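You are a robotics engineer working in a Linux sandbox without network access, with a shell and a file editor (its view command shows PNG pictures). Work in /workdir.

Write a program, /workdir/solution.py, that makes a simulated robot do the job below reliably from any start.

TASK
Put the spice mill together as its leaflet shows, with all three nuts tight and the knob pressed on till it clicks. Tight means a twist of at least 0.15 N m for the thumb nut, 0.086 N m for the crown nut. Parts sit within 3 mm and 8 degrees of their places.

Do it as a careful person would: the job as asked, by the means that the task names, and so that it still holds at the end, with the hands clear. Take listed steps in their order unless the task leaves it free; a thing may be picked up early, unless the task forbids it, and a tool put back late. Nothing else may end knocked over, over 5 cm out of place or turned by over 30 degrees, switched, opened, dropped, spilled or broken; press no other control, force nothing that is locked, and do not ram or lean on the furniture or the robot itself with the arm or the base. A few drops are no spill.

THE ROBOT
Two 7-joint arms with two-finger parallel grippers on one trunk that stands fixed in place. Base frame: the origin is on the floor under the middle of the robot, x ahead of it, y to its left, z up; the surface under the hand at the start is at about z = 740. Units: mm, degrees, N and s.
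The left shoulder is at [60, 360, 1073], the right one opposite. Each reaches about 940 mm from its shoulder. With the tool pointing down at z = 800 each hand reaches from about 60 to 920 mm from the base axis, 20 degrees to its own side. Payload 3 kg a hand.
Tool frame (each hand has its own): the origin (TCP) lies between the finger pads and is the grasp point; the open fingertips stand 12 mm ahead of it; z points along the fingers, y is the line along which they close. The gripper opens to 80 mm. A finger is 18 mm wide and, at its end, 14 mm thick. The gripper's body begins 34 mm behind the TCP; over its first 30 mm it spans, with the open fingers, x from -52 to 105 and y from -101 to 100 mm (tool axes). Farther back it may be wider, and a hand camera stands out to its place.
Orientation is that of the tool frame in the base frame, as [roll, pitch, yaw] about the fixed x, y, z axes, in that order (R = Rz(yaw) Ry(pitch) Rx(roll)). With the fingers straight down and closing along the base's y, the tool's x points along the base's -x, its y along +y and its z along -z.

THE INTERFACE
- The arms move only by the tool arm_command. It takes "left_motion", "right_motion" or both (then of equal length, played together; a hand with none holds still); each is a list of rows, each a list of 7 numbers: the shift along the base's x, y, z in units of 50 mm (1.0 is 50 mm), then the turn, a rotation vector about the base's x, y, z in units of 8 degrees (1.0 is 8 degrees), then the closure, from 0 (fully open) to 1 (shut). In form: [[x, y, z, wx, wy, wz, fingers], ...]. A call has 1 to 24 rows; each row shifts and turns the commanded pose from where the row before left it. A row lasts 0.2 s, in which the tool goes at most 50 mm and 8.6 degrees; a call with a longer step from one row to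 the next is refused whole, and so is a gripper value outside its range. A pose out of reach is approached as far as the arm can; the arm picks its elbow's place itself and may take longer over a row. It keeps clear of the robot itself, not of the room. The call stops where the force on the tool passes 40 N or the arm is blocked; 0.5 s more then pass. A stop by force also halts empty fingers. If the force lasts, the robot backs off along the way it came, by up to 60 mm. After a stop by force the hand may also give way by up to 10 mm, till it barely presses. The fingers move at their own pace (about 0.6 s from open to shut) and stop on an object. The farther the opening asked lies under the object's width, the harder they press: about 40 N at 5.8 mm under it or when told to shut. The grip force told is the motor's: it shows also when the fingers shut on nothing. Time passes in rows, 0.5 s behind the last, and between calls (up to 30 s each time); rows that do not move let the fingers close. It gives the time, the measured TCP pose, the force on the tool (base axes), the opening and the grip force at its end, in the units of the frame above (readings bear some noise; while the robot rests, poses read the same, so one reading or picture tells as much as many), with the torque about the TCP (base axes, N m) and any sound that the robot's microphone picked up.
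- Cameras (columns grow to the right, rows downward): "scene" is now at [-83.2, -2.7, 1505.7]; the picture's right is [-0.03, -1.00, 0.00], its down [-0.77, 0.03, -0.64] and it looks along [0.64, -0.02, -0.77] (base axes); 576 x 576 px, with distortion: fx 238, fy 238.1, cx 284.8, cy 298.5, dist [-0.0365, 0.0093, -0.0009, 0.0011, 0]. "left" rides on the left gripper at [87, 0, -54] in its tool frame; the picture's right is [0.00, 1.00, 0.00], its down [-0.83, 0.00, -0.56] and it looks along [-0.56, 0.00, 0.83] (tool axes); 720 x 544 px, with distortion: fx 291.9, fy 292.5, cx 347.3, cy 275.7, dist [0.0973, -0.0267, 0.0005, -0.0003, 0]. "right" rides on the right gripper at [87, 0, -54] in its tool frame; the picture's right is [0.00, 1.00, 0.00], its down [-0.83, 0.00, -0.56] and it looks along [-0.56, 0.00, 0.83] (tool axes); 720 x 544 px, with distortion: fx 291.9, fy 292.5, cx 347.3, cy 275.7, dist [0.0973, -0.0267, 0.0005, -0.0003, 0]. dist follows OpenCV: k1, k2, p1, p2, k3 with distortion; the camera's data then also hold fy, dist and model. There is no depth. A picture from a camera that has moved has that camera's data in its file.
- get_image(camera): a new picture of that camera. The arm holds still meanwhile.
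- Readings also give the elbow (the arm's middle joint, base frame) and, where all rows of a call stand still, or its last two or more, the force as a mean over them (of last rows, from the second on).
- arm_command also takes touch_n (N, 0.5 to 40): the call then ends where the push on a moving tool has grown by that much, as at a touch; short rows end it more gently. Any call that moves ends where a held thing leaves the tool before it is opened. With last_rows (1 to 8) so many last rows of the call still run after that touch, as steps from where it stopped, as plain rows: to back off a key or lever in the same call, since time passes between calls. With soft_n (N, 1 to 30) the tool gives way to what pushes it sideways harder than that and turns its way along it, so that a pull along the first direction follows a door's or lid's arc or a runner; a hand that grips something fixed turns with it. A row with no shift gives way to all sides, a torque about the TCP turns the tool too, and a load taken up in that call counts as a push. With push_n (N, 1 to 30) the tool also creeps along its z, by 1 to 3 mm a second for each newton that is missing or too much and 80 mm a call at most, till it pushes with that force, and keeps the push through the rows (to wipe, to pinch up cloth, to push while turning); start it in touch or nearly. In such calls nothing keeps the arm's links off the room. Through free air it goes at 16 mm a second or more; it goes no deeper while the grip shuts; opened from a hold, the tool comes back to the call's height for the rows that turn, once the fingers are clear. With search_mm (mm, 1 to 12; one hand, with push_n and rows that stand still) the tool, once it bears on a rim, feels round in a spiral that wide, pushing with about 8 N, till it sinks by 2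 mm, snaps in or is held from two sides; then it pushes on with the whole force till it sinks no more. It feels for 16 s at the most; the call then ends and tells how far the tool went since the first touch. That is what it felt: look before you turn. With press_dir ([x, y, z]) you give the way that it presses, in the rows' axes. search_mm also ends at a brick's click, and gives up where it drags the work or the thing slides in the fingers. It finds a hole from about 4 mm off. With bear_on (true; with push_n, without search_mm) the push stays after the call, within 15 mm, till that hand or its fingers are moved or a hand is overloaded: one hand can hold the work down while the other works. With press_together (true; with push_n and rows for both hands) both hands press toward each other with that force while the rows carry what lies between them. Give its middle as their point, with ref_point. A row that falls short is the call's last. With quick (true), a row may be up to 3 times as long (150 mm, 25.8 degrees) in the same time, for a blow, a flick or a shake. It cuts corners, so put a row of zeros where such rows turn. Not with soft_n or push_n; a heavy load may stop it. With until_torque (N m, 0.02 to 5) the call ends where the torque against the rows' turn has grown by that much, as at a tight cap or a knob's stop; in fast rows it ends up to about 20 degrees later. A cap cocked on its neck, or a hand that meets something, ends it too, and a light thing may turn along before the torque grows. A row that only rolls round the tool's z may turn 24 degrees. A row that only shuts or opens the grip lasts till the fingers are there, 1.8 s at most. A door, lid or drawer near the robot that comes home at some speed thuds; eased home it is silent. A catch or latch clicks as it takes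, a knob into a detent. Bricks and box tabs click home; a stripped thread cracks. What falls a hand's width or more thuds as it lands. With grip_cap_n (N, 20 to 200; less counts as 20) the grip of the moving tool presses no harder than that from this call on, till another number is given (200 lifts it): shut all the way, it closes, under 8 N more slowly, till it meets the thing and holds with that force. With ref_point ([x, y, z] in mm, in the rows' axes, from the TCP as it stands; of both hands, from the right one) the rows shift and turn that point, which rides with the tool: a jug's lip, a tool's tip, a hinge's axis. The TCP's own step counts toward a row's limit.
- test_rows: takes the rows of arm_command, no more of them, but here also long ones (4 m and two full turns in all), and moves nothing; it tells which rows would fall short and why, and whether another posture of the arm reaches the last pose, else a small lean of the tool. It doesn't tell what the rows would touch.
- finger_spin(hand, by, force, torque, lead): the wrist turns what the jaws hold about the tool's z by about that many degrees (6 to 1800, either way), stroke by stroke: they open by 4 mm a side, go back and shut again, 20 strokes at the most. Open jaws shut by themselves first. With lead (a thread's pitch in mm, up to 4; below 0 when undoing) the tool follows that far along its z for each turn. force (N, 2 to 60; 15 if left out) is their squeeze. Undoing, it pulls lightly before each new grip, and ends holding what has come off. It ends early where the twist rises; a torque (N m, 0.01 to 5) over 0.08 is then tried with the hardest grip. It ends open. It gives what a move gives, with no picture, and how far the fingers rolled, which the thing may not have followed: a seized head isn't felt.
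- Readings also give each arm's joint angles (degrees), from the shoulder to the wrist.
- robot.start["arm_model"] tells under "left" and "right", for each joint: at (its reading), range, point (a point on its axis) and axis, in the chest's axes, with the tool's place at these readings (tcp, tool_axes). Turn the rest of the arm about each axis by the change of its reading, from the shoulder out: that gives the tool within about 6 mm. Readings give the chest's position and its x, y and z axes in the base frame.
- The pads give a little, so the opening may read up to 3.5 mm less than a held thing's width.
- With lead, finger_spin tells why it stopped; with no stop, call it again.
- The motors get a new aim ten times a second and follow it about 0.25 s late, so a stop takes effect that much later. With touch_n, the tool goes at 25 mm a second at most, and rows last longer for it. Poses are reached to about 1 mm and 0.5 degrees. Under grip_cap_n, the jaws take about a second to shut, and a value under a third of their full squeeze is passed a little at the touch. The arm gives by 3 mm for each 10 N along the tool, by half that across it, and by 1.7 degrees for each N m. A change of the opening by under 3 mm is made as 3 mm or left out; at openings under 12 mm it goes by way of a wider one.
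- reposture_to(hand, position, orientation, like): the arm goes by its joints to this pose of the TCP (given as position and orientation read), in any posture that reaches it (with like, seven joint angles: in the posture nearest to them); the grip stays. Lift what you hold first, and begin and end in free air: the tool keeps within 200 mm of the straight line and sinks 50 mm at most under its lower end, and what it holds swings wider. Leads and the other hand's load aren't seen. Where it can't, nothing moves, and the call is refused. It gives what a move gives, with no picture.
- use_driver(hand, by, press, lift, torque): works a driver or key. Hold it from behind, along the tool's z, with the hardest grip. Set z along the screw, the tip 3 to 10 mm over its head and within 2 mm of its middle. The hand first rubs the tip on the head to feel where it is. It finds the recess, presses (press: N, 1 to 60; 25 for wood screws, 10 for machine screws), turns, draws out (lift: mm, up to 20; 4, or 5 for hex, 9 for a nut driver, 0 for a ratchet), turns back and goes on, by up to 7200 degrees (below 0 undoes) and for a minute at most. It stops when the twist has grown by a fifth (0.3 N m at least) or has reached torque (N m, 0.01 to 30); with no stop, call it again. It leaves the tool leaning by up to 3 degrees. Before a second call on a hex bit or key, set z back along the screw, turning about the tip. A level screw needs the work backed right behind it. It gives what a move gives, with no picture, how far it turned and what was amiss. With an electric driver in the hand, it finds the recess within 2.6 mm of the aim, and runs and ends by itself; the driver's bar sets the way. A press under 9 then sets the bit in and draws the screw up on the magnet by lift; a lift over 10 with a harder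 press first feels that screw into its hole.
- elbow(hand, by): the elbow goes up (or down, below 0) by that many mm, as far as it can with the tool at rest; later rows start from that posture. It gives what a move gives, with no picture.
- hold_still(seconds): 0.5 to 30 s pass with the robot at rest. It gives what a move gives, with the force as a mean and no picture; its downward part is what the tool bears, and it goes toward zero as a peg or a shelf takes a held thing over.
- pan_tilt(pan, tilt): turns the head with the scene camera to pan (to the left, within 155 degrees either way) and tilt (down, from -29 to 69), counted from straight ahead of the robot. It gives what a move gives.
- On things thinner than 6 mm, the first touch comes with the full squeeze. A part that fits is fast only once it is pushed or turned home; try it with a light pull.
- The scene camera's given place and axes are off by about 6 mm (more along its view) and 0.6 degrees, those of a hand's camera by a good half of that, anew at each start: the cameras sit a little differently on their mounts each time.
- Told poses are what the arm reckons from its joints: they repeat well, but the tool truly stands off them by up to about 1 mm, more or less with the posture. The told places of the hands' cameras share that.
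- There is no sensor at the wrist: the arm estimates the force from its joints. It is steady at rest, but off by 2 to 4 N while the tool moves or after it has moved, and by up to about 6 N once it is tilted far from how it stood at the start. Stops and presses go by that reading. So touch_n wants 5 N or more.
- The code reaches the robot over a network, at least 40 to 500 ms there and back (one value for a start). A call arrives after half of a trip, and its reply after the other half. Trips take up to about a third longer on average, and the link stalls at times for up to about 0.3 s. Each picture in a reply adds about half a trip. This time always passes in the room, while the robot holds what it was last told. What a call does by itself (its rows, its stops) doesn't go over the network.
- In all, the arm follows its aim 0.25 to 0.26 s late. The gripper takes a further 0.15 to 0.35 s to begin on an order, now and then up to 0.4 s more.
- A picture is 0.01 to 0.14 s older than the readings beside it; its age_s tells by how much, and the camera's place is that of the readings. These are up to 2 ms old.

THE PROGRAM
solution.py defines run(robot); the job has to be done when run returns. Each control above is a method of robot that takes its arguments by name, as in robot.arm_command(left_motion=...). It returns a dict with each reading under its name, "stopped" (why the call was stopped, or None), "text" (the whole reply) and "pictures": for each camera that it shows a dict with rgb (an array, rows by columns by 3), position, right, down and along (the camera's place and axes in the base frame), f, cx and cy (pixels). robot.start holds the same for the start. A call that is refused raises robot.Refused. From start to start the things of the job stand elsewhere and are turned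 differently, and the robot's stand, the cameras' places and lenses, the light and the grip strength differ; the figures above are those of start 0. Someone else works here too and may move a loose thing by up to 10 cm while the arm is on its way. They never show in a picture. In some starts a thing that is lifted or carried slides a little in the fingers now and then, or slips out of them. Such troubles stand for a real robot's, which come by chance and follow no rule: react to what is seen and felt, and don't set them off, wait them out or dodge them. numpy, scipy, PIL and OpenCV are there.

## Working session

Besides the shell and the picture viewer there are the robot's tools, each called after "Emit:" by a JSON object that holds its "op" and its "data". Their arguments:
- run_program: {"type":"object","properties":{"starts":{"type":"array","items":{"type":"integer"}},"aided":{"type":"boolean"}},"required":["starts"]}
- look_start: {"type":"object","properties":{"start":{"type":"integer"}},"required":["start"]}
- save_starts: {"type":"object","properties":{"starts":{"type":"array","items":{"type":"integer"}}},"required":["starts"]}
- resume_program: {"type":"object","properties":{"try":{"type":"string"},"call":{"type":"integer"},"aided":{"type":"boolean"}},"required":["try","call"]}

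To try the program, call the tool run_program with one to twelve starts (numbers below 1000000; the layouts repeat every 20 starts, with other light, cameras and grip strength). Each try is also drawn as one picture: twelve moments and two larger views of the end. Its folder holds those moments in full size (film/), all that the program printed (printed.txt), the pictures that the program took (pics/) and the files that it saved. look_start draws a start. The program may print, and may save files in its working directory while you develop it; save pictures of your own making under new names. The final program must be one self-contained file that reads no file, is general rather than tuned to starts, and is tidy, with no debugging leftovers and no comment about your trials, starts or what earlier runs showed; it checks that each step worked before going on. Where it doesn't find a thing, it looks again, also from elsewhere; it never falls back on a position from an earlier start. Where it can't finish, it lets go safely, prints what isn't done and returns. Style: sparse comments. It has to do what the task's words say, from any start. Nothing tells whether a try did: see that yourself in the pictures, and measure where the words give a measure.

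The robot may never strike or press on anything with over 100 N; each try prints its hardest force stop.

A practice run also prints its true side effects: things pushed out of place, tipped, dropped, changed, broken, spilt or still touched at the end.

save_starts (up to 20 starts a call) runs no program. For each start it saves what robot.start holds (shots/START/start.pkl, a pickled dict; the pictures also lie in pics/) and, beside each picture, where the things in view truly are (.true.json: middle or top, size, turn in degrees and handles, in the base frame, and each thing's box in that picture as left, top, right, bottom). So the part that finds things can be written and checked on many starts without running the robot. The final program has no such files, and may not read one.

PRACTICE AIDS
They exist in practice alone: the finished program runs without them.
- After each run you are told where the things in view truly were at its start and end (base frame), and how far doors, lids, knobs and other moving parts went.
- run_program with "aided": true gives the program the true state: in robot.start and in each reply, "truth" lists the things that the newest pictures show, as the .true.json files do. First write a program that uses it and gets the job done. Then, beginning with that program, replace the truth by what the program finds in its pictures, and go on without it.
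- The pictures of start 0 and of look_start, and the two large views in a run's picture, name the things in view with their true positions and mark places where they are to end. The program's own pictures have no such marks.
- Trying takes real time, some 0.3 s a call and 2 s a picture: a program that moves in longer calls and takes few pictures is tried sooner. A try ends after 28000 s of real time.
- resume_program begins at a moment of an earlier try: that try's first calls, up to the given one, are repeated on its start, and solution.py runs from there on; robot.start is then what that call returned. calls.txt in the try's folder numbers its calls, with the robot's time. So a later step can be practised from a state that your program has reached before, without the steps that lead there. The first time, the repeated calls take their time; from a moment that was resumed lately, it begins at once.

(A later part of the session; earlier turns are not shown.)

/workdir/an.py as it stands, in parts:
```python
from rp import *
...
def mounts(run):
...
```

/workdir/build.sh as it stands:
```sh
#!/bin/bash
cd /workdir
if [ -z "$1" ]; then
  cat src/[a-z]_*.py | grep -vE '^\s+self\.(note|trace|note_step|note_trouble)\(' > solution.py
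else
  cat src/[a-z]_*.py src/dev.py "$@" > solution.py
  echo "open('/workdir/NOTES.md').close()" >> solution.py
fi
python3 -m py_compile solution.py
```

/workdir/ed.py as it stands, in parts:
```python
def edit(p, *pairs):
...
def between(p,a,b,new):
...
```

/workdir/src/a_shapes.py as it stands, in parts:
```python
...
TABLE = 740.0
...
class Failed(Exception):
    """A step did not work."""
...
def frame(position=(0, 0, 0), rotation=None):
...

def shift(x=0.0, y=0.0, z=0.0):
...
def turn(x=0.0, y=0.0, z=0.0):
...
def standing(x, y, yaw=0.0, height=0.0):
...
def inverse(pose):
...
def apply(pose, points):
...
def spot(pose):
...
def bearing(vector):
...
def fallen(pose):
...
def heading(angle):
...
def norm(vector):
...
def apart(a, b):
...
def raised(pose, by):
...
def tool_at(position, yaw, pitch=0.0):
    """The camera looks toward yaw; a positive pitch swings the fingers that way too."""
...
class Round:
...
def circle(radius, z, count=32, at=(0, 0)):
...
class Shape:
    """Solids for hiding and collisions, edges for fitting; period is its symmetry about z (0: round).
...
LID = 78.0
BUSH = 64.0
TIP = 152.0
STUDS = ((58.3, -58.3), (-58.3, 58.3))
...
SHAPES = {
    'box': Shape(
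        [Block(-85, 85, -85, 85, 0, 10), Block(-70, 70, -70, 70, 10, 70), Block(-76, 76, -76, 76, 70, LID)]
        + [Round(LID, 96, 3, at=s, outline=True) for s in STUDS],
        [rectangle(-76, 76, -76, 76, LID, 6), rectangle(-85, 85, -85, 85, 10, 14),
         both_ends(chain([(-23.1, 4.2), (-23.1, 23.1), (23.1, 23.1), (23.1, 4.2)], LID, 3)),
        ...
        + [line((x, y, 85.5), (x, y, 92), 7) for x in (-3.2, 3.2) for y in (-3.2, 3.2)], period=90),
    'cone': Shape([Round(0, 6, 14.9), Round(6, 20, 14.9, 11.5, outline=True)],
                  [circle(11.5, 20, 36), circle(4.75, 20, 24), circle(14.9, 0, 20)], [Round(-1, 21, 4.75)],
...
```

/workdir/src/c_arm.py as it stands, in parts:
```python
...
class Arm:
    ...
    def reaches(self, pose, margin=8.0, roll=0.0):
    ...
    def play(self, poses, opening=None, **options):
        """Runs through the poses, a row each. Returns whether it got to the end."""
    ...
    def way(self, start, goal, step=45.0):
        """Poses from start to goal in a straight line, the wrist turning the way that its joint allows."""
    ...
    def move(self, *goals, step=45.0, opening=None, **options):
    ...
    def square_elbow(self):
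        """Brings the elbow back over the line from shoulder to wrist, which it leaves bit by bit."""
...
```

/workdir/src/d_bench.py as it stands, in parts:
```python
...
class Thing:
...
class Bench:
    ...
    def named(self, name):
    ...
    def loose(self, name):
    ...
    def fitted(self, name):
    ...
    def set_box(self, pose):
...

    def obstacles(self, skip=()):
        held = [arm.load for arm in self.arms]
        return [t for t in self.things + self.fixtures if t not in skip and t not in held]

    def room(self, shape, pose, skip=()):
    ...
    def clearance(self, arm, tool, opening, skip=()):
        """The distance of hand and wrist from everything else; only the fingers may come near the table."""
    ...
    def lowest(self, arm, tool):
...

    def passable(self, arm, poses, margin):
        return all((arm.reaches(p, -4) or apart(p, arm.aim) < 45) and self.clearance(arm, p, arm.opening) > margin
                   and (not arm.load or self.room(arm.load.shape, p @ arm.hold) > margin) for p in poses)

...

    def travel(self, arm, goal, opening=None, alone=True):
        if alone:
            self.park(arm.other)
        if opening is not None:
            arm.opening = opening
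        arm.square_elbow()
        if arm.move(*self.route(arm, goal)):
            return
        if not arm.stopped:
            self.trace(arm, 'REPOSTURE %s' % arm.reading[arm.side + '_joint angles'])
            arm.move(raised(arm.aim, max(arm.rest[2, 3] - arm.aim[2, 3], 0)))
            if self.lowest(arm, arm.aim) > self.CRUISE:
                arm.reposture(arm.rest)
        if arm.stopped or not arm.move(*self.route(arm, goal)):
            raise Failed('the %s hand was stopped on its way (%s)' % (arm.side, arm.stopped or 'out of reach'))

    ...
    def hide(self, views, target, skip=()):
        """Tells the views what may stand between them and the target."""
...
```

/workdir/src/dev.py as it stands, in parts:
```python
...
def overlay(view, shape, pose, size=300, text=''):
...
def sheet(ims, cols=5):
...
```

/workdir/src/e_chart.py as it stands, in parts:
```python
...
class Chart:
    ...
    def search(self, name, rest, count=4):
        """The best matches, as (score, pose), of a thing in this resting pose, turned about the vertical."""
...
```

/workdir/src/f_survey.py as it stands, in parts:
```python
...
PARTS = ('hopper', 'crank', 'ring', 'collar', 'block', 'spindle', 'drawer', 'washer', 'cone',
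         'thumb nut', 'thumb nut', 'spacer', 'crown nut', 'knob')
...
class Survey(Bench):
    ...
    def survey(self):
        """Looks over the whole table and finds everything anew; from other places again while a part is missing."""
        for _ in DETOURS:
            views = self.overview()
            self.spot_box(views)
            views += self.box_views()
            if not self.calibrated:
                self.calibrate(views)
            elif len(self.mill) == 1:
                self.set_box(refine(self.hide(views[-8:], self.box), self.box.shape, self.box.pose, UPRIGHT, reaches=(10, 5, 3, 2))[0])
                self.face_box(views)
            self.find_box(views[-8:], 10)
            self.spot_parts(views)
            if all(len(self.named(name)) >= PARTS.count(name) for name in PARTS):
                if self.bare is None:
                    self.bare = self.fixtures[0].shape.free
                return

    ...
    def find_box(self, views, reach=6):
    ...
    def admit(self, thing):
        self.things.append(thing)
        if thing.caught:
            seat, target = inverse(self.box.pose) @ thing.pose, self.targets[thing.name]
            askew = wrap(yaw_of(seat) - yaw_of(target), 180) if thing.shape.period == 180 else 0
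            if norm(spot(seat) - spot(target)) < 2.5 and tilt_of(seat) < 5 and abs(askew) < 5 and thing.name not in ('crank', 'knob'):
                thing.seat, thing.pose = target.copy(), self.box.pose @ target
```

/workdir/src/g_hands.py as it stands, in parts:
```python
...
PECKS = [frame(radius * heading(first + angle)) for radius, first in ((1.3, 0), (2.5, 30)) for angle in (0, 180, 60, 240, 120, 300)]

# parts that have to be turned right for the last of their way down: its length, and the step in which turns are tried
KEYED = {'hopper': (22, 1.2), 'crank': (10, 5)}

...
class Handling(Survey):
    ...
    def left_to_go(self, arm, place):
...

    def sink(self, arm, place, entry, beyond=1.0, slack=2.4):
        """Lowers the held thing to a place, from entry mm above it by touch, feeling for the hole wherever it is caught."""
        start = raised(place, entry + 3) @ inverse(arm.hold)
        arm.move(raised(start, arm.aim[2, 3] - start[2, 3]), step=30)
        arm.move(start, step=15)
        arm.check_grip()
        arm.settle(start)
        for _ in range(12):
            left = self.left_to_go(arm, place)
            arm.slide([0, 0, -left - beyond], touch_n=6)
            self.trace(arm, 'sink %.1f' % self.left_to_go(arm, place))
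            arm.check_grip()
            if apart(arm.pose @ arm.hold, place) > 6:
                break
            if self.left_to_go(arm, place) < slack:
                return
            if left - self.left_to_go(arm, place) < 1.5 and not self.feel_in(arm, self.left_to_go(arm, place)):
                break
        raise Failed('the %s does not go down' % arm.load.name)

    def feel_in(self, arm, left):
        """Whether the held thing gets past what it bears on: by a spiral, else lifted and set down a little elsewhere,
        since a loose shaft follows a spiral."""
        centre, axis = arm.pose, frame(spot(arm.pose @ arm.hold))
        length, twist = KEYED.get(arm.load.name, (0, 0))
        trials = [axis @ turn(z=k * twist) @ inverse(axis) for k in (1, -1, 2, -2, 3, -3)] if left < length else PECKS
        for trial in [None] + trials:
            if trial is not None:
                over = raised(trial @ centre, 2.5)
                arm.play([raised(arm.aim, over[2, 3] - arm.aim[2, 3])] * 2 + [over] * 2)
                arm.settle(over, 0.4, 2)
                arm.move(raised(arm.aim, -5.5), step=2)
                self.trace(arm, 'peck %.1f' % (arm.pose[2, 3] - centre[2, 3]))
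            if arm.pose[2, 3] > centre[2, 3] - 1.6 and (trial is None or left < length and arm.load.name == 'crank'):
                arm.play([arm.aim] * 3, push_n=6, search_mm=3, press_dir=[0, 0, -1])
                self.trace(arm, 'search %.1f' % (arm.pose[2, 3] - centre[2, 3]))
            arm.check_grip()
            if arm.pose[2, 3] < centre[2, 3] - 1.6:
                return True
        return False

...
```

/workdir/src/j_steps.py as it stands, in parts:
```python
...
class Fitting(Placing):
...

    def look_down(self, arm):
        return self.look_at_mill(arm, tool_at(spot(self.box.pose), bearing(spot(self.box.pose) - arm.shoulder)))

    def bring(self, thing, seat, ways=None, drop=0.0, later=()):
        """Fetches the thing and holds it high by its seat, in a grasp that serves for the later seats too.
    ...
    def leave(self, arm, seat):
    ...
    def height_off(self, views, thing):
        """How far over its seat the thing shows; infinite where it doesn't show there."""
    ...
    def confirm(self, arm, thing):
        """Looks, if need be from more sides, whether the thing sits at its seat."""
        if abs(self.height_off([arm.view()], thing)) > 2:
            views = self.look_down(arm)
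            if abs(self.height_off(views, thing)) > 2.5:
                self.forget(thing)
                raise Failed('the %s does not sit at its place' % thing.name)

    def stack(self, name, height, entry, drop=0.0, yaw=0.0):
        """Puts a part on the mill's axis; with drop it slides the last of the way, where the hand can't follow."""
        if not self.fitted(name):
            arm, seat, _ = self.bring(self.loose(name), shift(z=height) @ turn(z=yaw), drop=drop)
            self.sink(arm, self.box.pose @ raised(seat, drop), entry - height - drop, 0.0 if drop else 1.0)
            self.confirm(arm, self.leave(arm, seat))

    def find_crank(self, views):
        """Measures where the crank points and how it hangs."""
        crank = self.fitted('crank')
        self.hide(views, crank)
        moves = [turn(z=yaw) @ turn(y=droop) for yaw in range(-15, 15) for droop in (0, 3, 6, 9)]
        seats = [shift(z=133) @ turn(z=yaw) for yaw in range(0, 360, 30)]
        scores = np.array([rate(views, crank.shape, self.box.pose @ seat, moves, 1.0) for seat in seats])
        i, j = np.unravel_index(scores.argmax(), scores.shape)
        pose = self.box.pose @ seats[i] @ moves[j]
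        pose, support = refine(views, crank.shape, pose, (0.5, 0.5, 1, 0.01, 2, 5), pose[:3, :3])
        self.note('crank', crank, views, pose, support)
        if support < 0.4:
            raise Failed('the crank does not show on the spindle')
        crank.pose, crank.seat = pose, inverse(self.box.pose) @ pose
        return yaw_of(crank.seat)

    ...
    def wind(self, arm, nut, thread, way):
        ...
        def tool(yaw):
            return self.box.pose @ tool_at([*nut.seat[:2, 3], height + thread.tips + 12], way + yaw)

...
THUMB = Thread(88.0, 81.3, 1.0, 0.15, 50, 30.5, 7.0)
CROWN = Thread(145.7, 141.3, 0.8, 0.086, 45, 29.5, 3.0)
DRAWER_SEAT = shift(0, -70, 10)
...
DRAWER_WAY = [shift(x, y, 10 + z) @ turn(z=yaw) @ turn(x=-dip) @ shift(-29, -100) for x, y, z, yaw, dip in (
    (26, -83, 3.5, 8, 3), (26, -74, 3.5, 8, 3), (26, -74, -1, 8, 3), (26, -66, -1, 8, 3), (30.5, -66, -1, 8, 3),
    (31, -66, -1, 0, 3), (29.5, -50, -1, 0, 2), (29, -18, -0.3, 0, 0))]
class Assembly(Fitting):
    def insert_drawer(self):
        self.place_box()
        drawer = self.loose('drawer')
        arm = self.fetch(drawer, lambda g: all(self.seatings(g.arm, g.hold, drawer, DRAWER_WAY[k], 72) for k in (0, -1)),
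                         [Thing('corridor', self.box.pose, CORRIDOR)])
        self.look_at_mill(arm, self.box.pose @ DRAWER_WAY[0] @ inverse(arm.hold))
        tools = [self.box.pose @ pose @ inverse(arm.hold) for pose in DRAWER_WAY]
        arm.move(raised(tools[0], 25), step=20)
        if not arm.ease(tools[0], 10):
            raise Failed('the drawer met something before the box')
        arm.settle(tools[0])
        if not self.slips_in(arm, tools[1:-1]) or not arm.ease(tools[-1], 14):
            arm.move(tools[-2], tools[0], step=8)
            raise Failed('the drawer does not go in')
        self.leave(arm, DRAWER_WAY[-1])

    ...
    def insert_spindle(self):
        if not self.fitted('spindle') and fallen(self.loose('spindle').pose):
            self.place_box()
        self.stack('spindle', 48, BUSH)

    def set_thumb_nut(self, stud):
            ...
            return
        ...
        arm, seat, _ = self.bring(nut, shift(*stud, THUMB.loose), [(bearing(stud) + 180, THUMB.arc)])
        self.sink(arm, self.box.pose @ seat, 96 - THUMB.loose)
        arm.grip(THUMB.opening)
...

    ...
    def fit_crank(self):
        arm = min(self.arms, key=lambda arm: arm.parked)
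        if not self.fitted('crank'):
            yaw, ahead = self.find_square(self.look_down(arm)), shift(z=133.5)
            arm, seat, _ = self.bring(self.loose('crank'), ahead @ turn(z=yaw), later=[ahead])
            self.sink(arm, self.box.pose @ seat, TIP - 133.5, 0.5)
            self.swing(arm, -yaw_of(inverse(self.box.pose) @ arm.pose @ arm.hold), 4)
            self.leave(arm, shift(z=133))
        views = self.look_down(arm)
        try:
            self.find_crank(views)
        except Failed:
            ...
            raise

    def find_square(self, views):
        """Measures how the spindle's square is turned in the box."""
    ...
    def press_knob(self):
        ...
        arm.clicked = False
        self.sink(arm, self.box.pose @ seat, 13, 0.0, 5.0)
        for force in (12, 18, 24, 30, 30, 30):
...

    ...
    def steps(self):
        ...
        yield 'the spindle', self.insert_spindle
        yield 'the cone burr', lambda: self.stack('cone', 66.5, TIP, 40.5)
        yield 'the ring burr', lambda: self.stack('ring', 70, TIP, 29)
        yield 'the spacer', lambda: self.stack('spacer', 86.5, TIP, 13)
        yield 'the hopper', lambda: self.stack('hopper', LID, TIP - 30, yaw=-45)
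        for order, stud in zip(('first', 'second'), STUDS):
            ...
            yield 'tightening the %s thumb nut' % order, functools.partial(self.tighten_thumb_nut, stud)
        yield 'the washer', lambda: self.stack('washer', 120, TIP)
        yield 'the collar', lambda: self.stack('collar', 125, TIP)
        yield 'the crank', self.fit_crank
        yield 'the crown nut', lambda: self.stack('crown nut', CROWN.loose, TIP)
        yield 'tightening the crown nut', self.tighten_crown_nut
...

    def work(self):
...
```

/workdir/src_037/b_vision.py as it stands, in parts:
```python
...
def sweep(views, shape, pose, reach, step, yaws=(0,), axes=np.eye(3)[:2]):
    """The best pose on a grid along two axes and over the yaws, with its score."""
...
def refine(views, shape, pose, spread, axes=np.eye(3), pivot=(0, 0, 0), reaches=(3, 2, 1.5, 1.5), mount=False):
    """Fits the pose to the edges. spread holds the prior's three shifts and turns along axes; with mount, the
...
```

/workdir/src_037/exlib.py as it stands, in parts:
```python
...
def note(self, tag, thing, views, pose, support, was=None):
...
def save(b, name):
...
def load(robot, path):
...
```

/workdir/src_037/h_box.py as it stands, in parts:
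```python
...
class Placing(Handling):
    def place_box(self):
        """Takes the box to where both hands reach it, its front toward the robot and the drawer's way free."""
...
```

```bash
cd /workdir && cp -r src src_038 && python3 - <<'E'
from ed import *
between('d_bench.py',"    def passable(","    def travel(",'''    def passable(self, arm, poses, margin, reach=-4):
        return all((arm.reaches(p, reach) or apart(p, arm.aim) < 45) and self.clearance(arm, p, arm.opening) > margin
                   and (not arm.load or self.room(arm.load.shape, p @ arm.hold) > margin) for p in poses)

    def route(self, arm, goal):
        """Corner poses of a free way to goal: up, across and down, if need be in a bow toward the shoulder or round it."""
        start = arm.aim
        floor = max(start[2, 3], goal[2, 3])
        if apart(start, goal) > 70:
            floor = max([floor] + [p[2, 3] + self.CRUISE - self.lowest(arm, p) for p in (start, goal)])
        for limits, back, lift in itertools.product(((15, -4), (6, -4), (3, -50)), (0, 60, 140, -80), (0, 30, 70, 120)):
            ends = [raised(p, floor + lift - p[2, 3]) for p in (start, goal)]
            line = arm.way(*ends)
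            inner = ends if back > 0 else [line[len(line) // 2]] if back else []
            corners = [ends[0], *(frame(back * heading(bearing(arm.shoulder - spot(p)))) @ p for p in inner), ends[1]]
            if self.passable(arm, [p for a, b in zip(corners, corners[1:]) for p in arm.way(a, b, 30)][:-1], *limits):
                return corners + [goal]
        raise Failed('there is no free way for the %s hand' % arm.side)

'''.replace('line = ','direct = ').replace('[line[len(line) // 2]]','[direct[len(direct) // 2]]'))
edit('d_bench.py',("""            arm.opening = opening
        arm.square_elbow()
""","""            arm.opening = opening
        if norm(spot(arm.pose) - spot(arm.aim)) > 2.2:
            arm.aim = arm.pose
        arm.square_elbow()
"""))
edit('g_hands.py',("""                arm.play([raised(arm.aim, over[2, 3] - arm.aim[2, 3])] * 2 + [over] * 2)
""","""                clear = raised(arm.aim, over[2, 3] - arm.aim[2, 3])
                arm.move(clear, clear, over, over)
"""))
edit('f_survey.py',("""            if all(len(self.named(name)) >= PARTS.count(name) for name in PARTS):
""","""            if all(len(self.named(name)) >= PARTS.count(name) for name in PARTS if name != 'block' or self.bare is None):
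"""))
E
cat > k47.py <<'E'
from an import *
os.chdir('/tmp'); exec(open('/workdir/src/exlib.py').read()); os.chdir('/workdir')
b=survey('038_start47'); b.robot=types.SimpleNamespace(n=773)
for t in b.things:
    s={'drawer':DRAWER_SEAT,'spindle':shift(z=48),'cone':shift(z=66.5),'ring':shift(z=70),'spacer':shift(z=86.5),'hopper':shift(z=78)@turn(z=-45),'washer':shift(z=120),'collar':shift(z=125),'crank':shift(z=133)}.get(t.name)
    t.seat=s
for t,s in zip(b.named('thumb nut'),STUDS): t.seat=shift(*s,81.3)
b.set_box(standing(667,-12.4,-77.3))
b.arms[0].parked=True; b.arms[0].aim=b.arms[0].rest; b.arms[1].aim=None; b.arms[1].opening=29
save(b,'/workdir/runs/038_start47/step13')
E
OMP_NUM_THREADS=1 python3 k47.py && cat > src/ex18.py <<'E'
def run(robot):
    b=load(robot,'038_start47/step13'); b.arms[1].aim=b.arms[1].pose; b.patience=0
    steps=list(b.steps())[14:15]; b.steps=lambda:steps; b.survey=lambda:None
    b.work()
E
./build.sh src/exlib.py src/ex18.py
```

```text
(no output)
```

Emit:
{"op": "resume_program", "data": {"try": "038_start47", "call": 773, "aided": true}}

```text
start 47: the program ran to its end; ended at 1309 s after 34 calls; force stops 1, the hardest at 40 N; side effects: none; picture: runs/039_start47/film.png
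truly, at the start (base frame, mm): spice mill box middle [688.0, -5.0, 788.0], turned -177.0 degrees; mill drawer middle [472.0, -122.0, 760.0], turned 31.0 degrees; mill spindle middle [746.0, 183.0, 798.0], turned -109.0 degrees; cone burr middle [452.0, 9.0, 750.0], turned 62.0 degrees; ring burr middle [535.0, 319.0, 748.0], turned -100.0 degrees; brass spacer middle [424.0, 105.0, 750.0], turned 73.0 degrees; mill hopper middle [685.0, 305.0, 761.0], turned -135.0 degrees; nylon washer middle [545.0, 211.0, 742.0], turned 50.0 degrees; copper collar middle [362.0, 150.0, 744.0], turned 158.0 degrees; mill crank middle [647.0, -169.0, 750.0], turned -80.0 degrees; thumb nut middle [487.0, 77.0, 747.0], turned -81.0 degrees; thumb nut middle [624.0, -358.0, 747.0], turned 67.0 degrees; crown nut middle [720.0, -182.0, 749.0], turned -179.0 degrees; crank knob middle [575.0, -230.0, 753.0], turned 154.0 degrees; spindle block middle [746.0, 183.0, 751.0], turned -109.0 degrees; orange dot key middle [620.0, -415.0, 749.0], turned -90.0 degrees
truly, at the end (base frame, mm): spice mill box middle [669.0, -8.0, 788.0], turned -78.0 degrees; mill drawer middle [635.0, -15.0, 770.0], turned -78.0 degrees; mill spindle middle [669.0, -8.0, 840.0], turned -95.0 degrees; cone burr middle [669.0, -9.0, 817.0], turned 114.0 degrees; ring burr middle [668.0, -8.0, 818.0], turned -78.0 degrees; brass spacer middle [669.0, -9.0, 837.0], turned 104.0 degrees; mill hopper middle [669.0, -9.0, 839.0], turned -78.0 degrees; nylon washer middle [669.0, -9.0, 862.0], turned 58.0 degrees; copper collar middle [669.0, -9.0, 869.0], turned 179.0 degrees; mill crank middle [766.0, -97.0, 749.0], turned -160.0 degrees; thumb nut middle [713.0, 61.0, 829.0], turned -155.0 degrees; thumb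 nut middle [625.0, -77.0, 829.0], turned 59.0 degrees; crown nut middle [669.0, -8.0, 897.0], turned 141.0 degrees; crank knob middle [575.0, -230.0, 753.0], turned 154.0 degrees; yellow dot key middle [620.0, -504.0, 749.0], turned -90.0 degrees; pink dot key middle [619.0, -568.0, 749.0], turned -90.0 degrees
The spice mill is put together.
```

```bash
cd /workdir && cut -c1-260 runs/039_start47/log.txt; head -3 runs/039_start47/calls.txt; grep -n "arm_command" runs/039_start47/calls.txt | tail -2
```

```text
#0 c777 found crown nut [720.24 -182.91 -1.01 yaw -0.00 tilt 0.00] d=[ 0.27 -0.43 -1.01] r=[ 0. -0.  0.] s=0.66 ERR [ 0.2 -0.9 -0.5] true yaw -179.0 tilt 0
#1 c787 held crown nut [721.37 -181.40 0.21 yaw -0.00 tilt 0.84] d=[1.41 1.34 0.22] r=[-0.72  0.43  0.  ] s=0.76 ERR [ 0.4 -0.3 -0.3] true yaw 174.0 tilt 0
#2 c790 box box [667.49 -10.56 -0.32 yaw -77.77 tilt 0.00] d=[ 0.49  1.84 -0.32] r=[-0.   -0.   -0.47] s=0.58 ERR [-1.5 -2.6 -0.3] true yaw -78.0 tilt 0
#3 c790 held crown nut [701.77 -73.16 182.08 yaw -32.12 tilt 1.89] d=[ 2.17  0.51 -0.72] r=[-0.82  1.58 -0.01] s=0.67 ERR [ 1.   0.  -0.4] true yaw 142.0 tilt 0
  c798 sink 1.7 | t=1294.9 right p=[667.5  -9.6 161.9] F=[-0.3 -0.7  2. ] w=20.6 stopped in row 1 (right hand): the force on the tool changed by as muc 
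#4 c802 seated crown nut [667.46 -10.35 148.20 yaw -32.77 tilt 0.00] d=[-0.03  0.21  2.81] r=[-0. -0.  0.] s=0.55 ERR [-1.5 -2.3  0.7] true yaw 141.0 tilt 0
#5 c806 box box [669.35 -9.07 -1.65 yaw -77.70 tilt 0.00] d=[ 1.87  1.49 -1.34] r=[ 0.   -0.    0.07] s=0.85 ERR [ 0.4 -1.1 -1.7] true yaw -78.0 tilt 0
#6 c806 seated crown nut [669.31 -9.49 145.99 yaw -32.70 tilt 0.00] d=[-0.04 -0.42  1.94] r=[ 0. -0.  0.] s=0.60 ERR [ 0.3 -1.5 -1.5] true yaw 141.0 tilt 0
=== done 0 the crown nut call 806 t=1304.0
1 3.4 s arm_command
2 5.4 s arm_command
3 5.5 s get_image
805:805 1304.0 s arm_command
807:807 1308.6 s arm_command
```

```bash
cd /workdir && cat > sk.py <<'E'
import sys,re,glob
want=list(map(int,sys.argv[2].split(',')))
for r in sorted(glob.glob(f'runs/{sys.argv[1]}_start*')):
    try: L=open(r+'/log.txt').read().split('\n')
    except: continue
    out=[];cur=[];z=''
    for l in L:
        m=re.search(r'box box \[\S+ \S+ (\S+)',l)
        if m: z=f'({float(m[1]):.1f})'
        m=re.search(r'c\d+ (sink|search|peck) (\S+)',l)
        if m: cur.append(z+{'sink':'','search':'S','peck':'p'}[m[1]]+m[2]); z=''
        m=re.match(r'=== done (\d+)',l)
        if 'TROUBLE' in l: cur.append('!')
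        if m:
            if int(m[1]) in want: out.append(f"{m[1]}:"+','.join(cur)[:int(sys.argv[3])])
            cur=[]
    if out: print(r[5:].replace('_start','/'),'  '.join(out))
E
python3 sk.py '03[0-6]' 3,4,5,7,9,11,12,14 28; python3 tl.py 038_start44 60 620 | grep -vE " 2(59|60|61)\].* l(12|24)| 21[456]\] .* l25| 20[012]\] " | sed 's/  */ /g; s/ l1$//' | awk '{printf "%s; ", $0} NR%6==0{print ""}'
```

```text
036/13 3:(0.4)0.4  4:!,(0.4)0.2  5:(0.4)0.2  7:(0.4)0.2  9:(0.5)7.0,0.2  11:(0.3)0.1  12:(0.2)-0.1  14:(0.8)5.1,5.1,S0.3,0.3
036/14 3:(-0.3)0.3  4:(-0.3)0.6  5:(-0.2)-0.5  7:(0.1)7.3,7.3,S-0.5,-0.5  9:(-0.9)0.9  11:(-0.4)0.3  12:(0.1)14.9,-0.5  14:(-0.4)5.2,5.2,S0.6,0.6
036/15 3:(-0.1)-0.4  4:(-0.1)-0.4  5:(-0.2)42.0,41.9,S42.0,42.0,S  7:(-0.2)-0.9  9:(-0.1)-0.4  11:(-0.2)0.9  12:(0.0)-0.5  14:(-0.4)1.5
036/16 3:(-0.1)-0.0  4:(-0.4)-0.2  5:(-0.2)0.7  7:(-1.1)0.8  9:(-0.4)0.4  11:(-0.5)0.2  12:(-0.7)0.1  14:(-0.5)2.1
036/17 3:(-0.1)0.0  4:(1.3)0.4  5:(0.3)0.0  7:(0.6)0.8  9:!,(1.0)7.7,7.6,S-0.4,-0.4  11:(1.4)0.4  12:(1.5)0.4  14:(1.8)4.5,4.5,S-0.1,-0.1
036/18 3:(-0.7)34.3,34.3,S34.4,34.3,S  4:(-0.8)-0.3  5:(-1.3)-0.4  7:(-0.2)-0.8  9:(-1.1)0.9  11:(-0.7)21.4,21.3,S0.6,0.6  12:(-1.2)15.8,-0.1  14:(-0.8)1.1
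036/19 3:(-0.7)33.0,1.2  4:(-0.8)0.1  5:(-0.7)0.6  7:(-0.5)0.1  9:(-0.4)-0.3  11:(-0.6)0.2  12:(-0.6)-0.2  14:(-0.4)1.3
036/3 3:(0.3)-0.6  4:(-0.8)-0.7  5:(-1.1)41.7,-0.1  7:!,(-1.1)7.3,0.2  9:!,!,!,(-0.2)0.6  11:(0.5)0.0  12:(-0.6)0.5  14:(-0.7)1.3
c61 141.6s R [ 519 -218 72] f-24; c71 154.8s R [ 519 -217 27] f-24; c74 159.3s R [453 -33 214] f-58 l3; c76 162.7s R [454 -33 214] f12 l3; c85 177.9s L [614 117 190] f-75; c92 186.9s L [614 118 190] f-75; 
c100 202.6s R [487 -26 195] f-66; c102 205.9s R [487 -26 195] f4; c103 206.5s R [487 -26 195] f4; c110 223.9s R [488 -25 195] f-65; c112 227.2s R [488 -25 195] f4; c113 227.8s R [488 -25 195] f4; 
c116 238.1s L [751 71 181] f22; c118 241.7s L [751 70 126] f-47; c128 255.2s L [754 69 81] f-47; c132 260.9s L [625 -13 259] f-41; c197 379.2s L [753 69 124] f-49; c264 486.9s L [753 69 125] f-46; 
c331 598.1s L [752 68 126] f-46; c394 699.2s L [753 67 127] f-46 l2; c455 799.0s L [754 67 127] f-47 l2; c487 852.7s R [482 7 191] f32; c498 874.6s L [581 123 191] f-34; c506 893.5s L [750 68 180] f-118; 
c508 897.0s L [750 68 126] f-47; c513 904.7s L [751 67 81] f-47; c516 909.2s L [622 -12 258] f-41; c524 920.3s L [623 -13 190] f-41; c526 924.3s L [536 139 180] f10; c528 928.1s L [535 138 59] f-60; 
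c538 940.4s L [535 138 15] f-60; c541 945.5s L [624 -14 198] f-111; c543 948.9s L [624 -14 198] f-41; c556 965.0s L [624 -13 189] f-41; c558 968.8s L [458 53 180] f9; c560 972.6s L [457 52 65] f-61; 
c570 984.8s L [457 51 20] f-61; c573 989.2s L [623 -13 203] f-46; c575 992.6s L [623 -14 203] f-116; c586 1006.8s L [622 -13 189] f-116; c588 1010.8s L [439 232 180] f-115; c590 1014.6s L [440 232 65] f-45; 
c600 1026.7s L [441 232 20] f-45; c618 1052.1s L [624 -13 190] f-41; c620 1055.2s L [686 204 180] f-71; 
```

```bash
cd /workdir && python3 - <<'E'
from ed import *
edit('a_shapes.py',("""    'cone': Shape([Round(0, 6""","""    'tip': Shape([Round(TIP - 11, TIP, 2.9, outline=True)], [circle(2.5, TIP, 16)]),
    'cone': Shape([Round(0, 6"""))
edit('d_bench.py',("""    def obstacles(self""","""    def place_of(self, seat):
        \"\"\"A pose in the box, as the hands are to reach it.\"\"\"
        return raised(self.box.pose @ seat, TABLE - self.box.pose[2, 3])

    def obstacles(self"""))
edit('g_hands.py',("""# parts that have to be turned right for the last of their way down: its length, and the step in which turns are tried
KEYED = {'hopper': (22, 1.2), 'crank': (10, 5)}""","""# parts that have to be turned right for the last of their way down: from what height, and the step in which turns are tried
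KEYED = {'hopper': (100, 1.2), 'crank': (143.5, 5)}"""),
("beyond=1.0, slack=2.4","beyond=1.0, slack=3.3"),
("not self.feel_in(arm, self.left_to_go(arm, place))","not self.feel_in(arm)"),
("def feel_in(self, arm, left):","def feel_in(self, arm):"),
("""        length, twist = KEYED.get(arm.load.name, (0, 0))
""","""        height, twist = KEYED.get(arm.load.name, (0, 0))
        keyed = axis[2, 3] < TABLE + height
"""),
("if left < length else PECKS","if keyed else PECKS"),
("trial is None or left < length and","trial is None or keyed and"))
edit('f_survey.py',("norm(spot(seat) - spot(target)) < 2.5","norm(spot(seat) - spot(target)) < 3.2"))
between('j_steps.py',"    def stack(","    def find_crank(",'''    def find_tip(self, views):
        """Measures how far the spindle, which has some play, leans off the box's axis near its tip."""
        self.hide(views, self.fitted('spindle'))
        pose, _ = sweep(views, SHAPES['tip'], self.box.pose, 4, 0.5)
        pose, support = refine(views, SHAPES['tip'], pose, (1, 1, 0.3, 0.01, 0.01, 0.01), reaches=(2, 1.5, 1.5))
        self.note('tip', Thing('tip', self.box.pose), views, pose, support)
        return shift(*0.9 * apply(inverse(self.box.pose), spot(pose))[:2]) if support > 0.4 else np.eye(4)

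    def stack(self, name, height, drop=0.0, hub=0.0, yaw=0.0):
        """Threads a part, whose bore begins hub over its foot, onto the spindle.
        With drop it slides the last of the way, where the hand can't follow."""
        if self.fitted(name):
            return
        lean = self.find_tip(self.look_down())[1]
        arm, seat, _ = self.bring(self.loose(name), shift(z=height) @ turn(z=yaw), drop=drop)
        entry, beyond = TIP - hub - height, 0.0 if drop else 1.0
        if height < 100:
            self.sink(arm, self.place_of(lean @ raised(seat, entry - 19)), 19, 0.0)
            self.sink(arm, self.place_of(raised(seat, drop)), entry - drop - 21, beyond)
        else:
            self.sink(arm, self.place_of(lean @ seat), entry)
        self.confirm(arm, self.leave(arm, seat))

'''.replace("self.look_down())[1]","self.look_down())"))
edit('j_steps.py',
("""    def look_down(self, arm):
""","""    def look_down(self, arm=None):
        arm = arm or min(self.arms, key=lambda arm: arm.parked)
"""),
("""            if abs(self.height_off(views, thing)) > 2.5:
                self.forget""","""            if abs(self.height_off(views, thing)) > 3.2:
                self.forget"""),
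("return self.box.pose @ tool_at([*nut.seat[:2, 3], height + thread.tips + 12], way + yaw)","return self.place_of(tool_at([*nut.seat[:2, 3], height + thread.tips + 12], way + yaw))"),
("tools = [self.box.pose @ pose @ inverse(arm.hold) for pose in DRAWER_WAY]","tools = [self.place_of(pose) @ inverse(arm.hold) for pose in DRAWER_WAY]"),
("""        if not self.fitted('spindle') and fallen(self.loose('spindle').pose):
            self.place_box()
        self.stack('spindle', 48, BUSH)
""","""        if not self.fitted('spindle'):
            if fallen(self.loose('spindle').pose):
                self.place_box()
            arm, seat, _ = self.bring(self.loose('spindle'), shift(z=48))
            self.sink(arm, self.place_of(seat), BUSH - 48, slack=5.0)
            self.confirm(arm, self.leave(arm, seat))
"""),
("self.sink(arm, self.box.pose @ seat, 96 - THUMB.loose)","self.sink(arm, self.place_of(seat), 96 - THUMB.loose)"),
("""        arm = min(self.arms, key=lambda arm: arm.parked)
        if not self.fitted('crank'):
            yaw, ahead = self.find_square(self.look_down(arm)), shift(z=133.5)
""","""        if not self.fitted('crank'):
            views = self.look_down()
            lean, yaw, ahead = self.find_tip(views), self.find_square(views), shift(z=133.5)
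"""),
("self.sink(arm, self.box.pose @ seat, TIP - 133.5, 0.5)","self.sink(arm, self.place_of(lean @ seat), TIP - 133.5, 0.5)"),
("""            self.leave(arm, shift(z=133))
        views = self.look_down(arm)
""","""            self.leave(arm, shift(z=133))
        views = self.look_down()
"""),
("self.sink(arm, self.box.pose @ seat, 13, 0.0, 5.0)","self.sink(arm, self.place_of(seat), 13, 0.0, 5.0)"),
("self.stack('cone', 66.5, TIP, 40.5)","self.stack('cone', 66.5, drop=40.5)"),
("self.stack('ring', 70, TIP, 29)","self.stack('ring', 70, drop=29)"),
("self.stack('spacer', 86.5, TIP, 13)","self.stack('spacer', 86.5, drop=13)"),
("self.stack('hopper', LID, TIP - 30, yaw=-45)","self.stack('hopper', LID, hub=30, yaw=-45)"),
("self.stack('washer', 120, TIP)","self.stack('washer', 120)"),
("self.stack('collar', 125, TIP)","self.stack('collar', 125)"),
("self.stack('crown nut', CROWN.loose, TIP)","self.stack('crown nut', CROWN.loose)"))
E
cat > a44.py <<'E'
from an import *
ims=[]
for run,box,sets in (('038_start44',(623,-13,-86),((524,),(541,543),(556,),(573,575),(586,),(618,))),('038_start45',(686,-1,-81),((207,),(225,228),(240,),(257,259),(272,),(286,288),(301,),(406,408),(396,398)))):
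  b=mounts(run); b.things=[Thing('box',standing(*box))]; seat(b,'spindle',shift(z=48))
  for cs in sets:
    vs=views(b,run,cs); b.find_box(vs,10); b.find_box(vs,6); t=b.find_tip(vs); p,s=refine(vs,SHAPES['tip'],b.box.pose@frame(spot(t)/.9),(.01,)*6,reaches=(1.5,))
    print(run[-2:],cs,fmt(b.box.pose),spot(t)[:2]/.9,round(s,2)); ims.append(overlay(vs[-1],SHAPES['tip'],p,200,str(cs)))
cv2.imwrite('/tmp/m.jpg',sheet(ims,8))
E
OMP_NUM_THREADS=1 python3 a44.py
```

```text
44 (524,) [622.83 -13.38 -0.70 yaw -85.95 tilt 0.00] [0.74 0.23] 0.6
44 (541, 543) [623.02 -12.75 -0.71 yaw -85.95 tilt 0.00] [ 0.45 -0.04] 0.56
44 (556,) [623.15 -13.07 -0.85 yaw -85.96 tilt 0.01] [0.5  0.15] 0.62
44 (573, 575) [622.91 -12.81 -0.75 yaw -85.96 tilt 0.01] [ 0.15 -0.09] 0.74
44 (586,) [623.10 -12.74 -0.88 yaw -85.99 tilt 0.01] [-0.17  0.05] 0.66
44 (618,) [622.83 -12.88 -0.69 yaw -85.99 tilt 0.01] [ 0.38 -0.06] 0.67
45 (207,) [686.42 -0.60 0.16 yaw -79.73 tilt 0.00] [0.29 0.41] 0.69
45 (225, 228) [686.66 -0.76 -0.11 yaw -79.82 tilt 0.00] [0.48 0.49] 0.66
45 (240,) [686.58 -0.71 -0.17 yaw -79.74 tilt 0.00] [0.35 0.39] 0.7
45 (257, 259) [686.51 -0.80 0.05 yaw -79.73 tilt 0.01] [0.01 0.51] 0.73
45 (272,) [686.24 -0.74 -0.01 yaw -79.67 tilt 0.01] [0.2  0.68] 0.76
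45 (286, 288) [686.50 -0.86 0.15 yaw -79.77 tilt 0.01] [-0.2   0.01] 0.69
45 (301,) [686.49 -0.71 0.06 yaw -79.75 tilt 0.01] [0.19 0.22] 0.67
45 (406, 408) [686.30 -0.65 0.17 yaw -79.84 tilt 0.01] [-0.34 -0.31] 0.68
45 (396, 398) [686.19 -0.49 0.68 yaw -79.61 tilt 0.01] [-0.13 -0.65] 0.72
```

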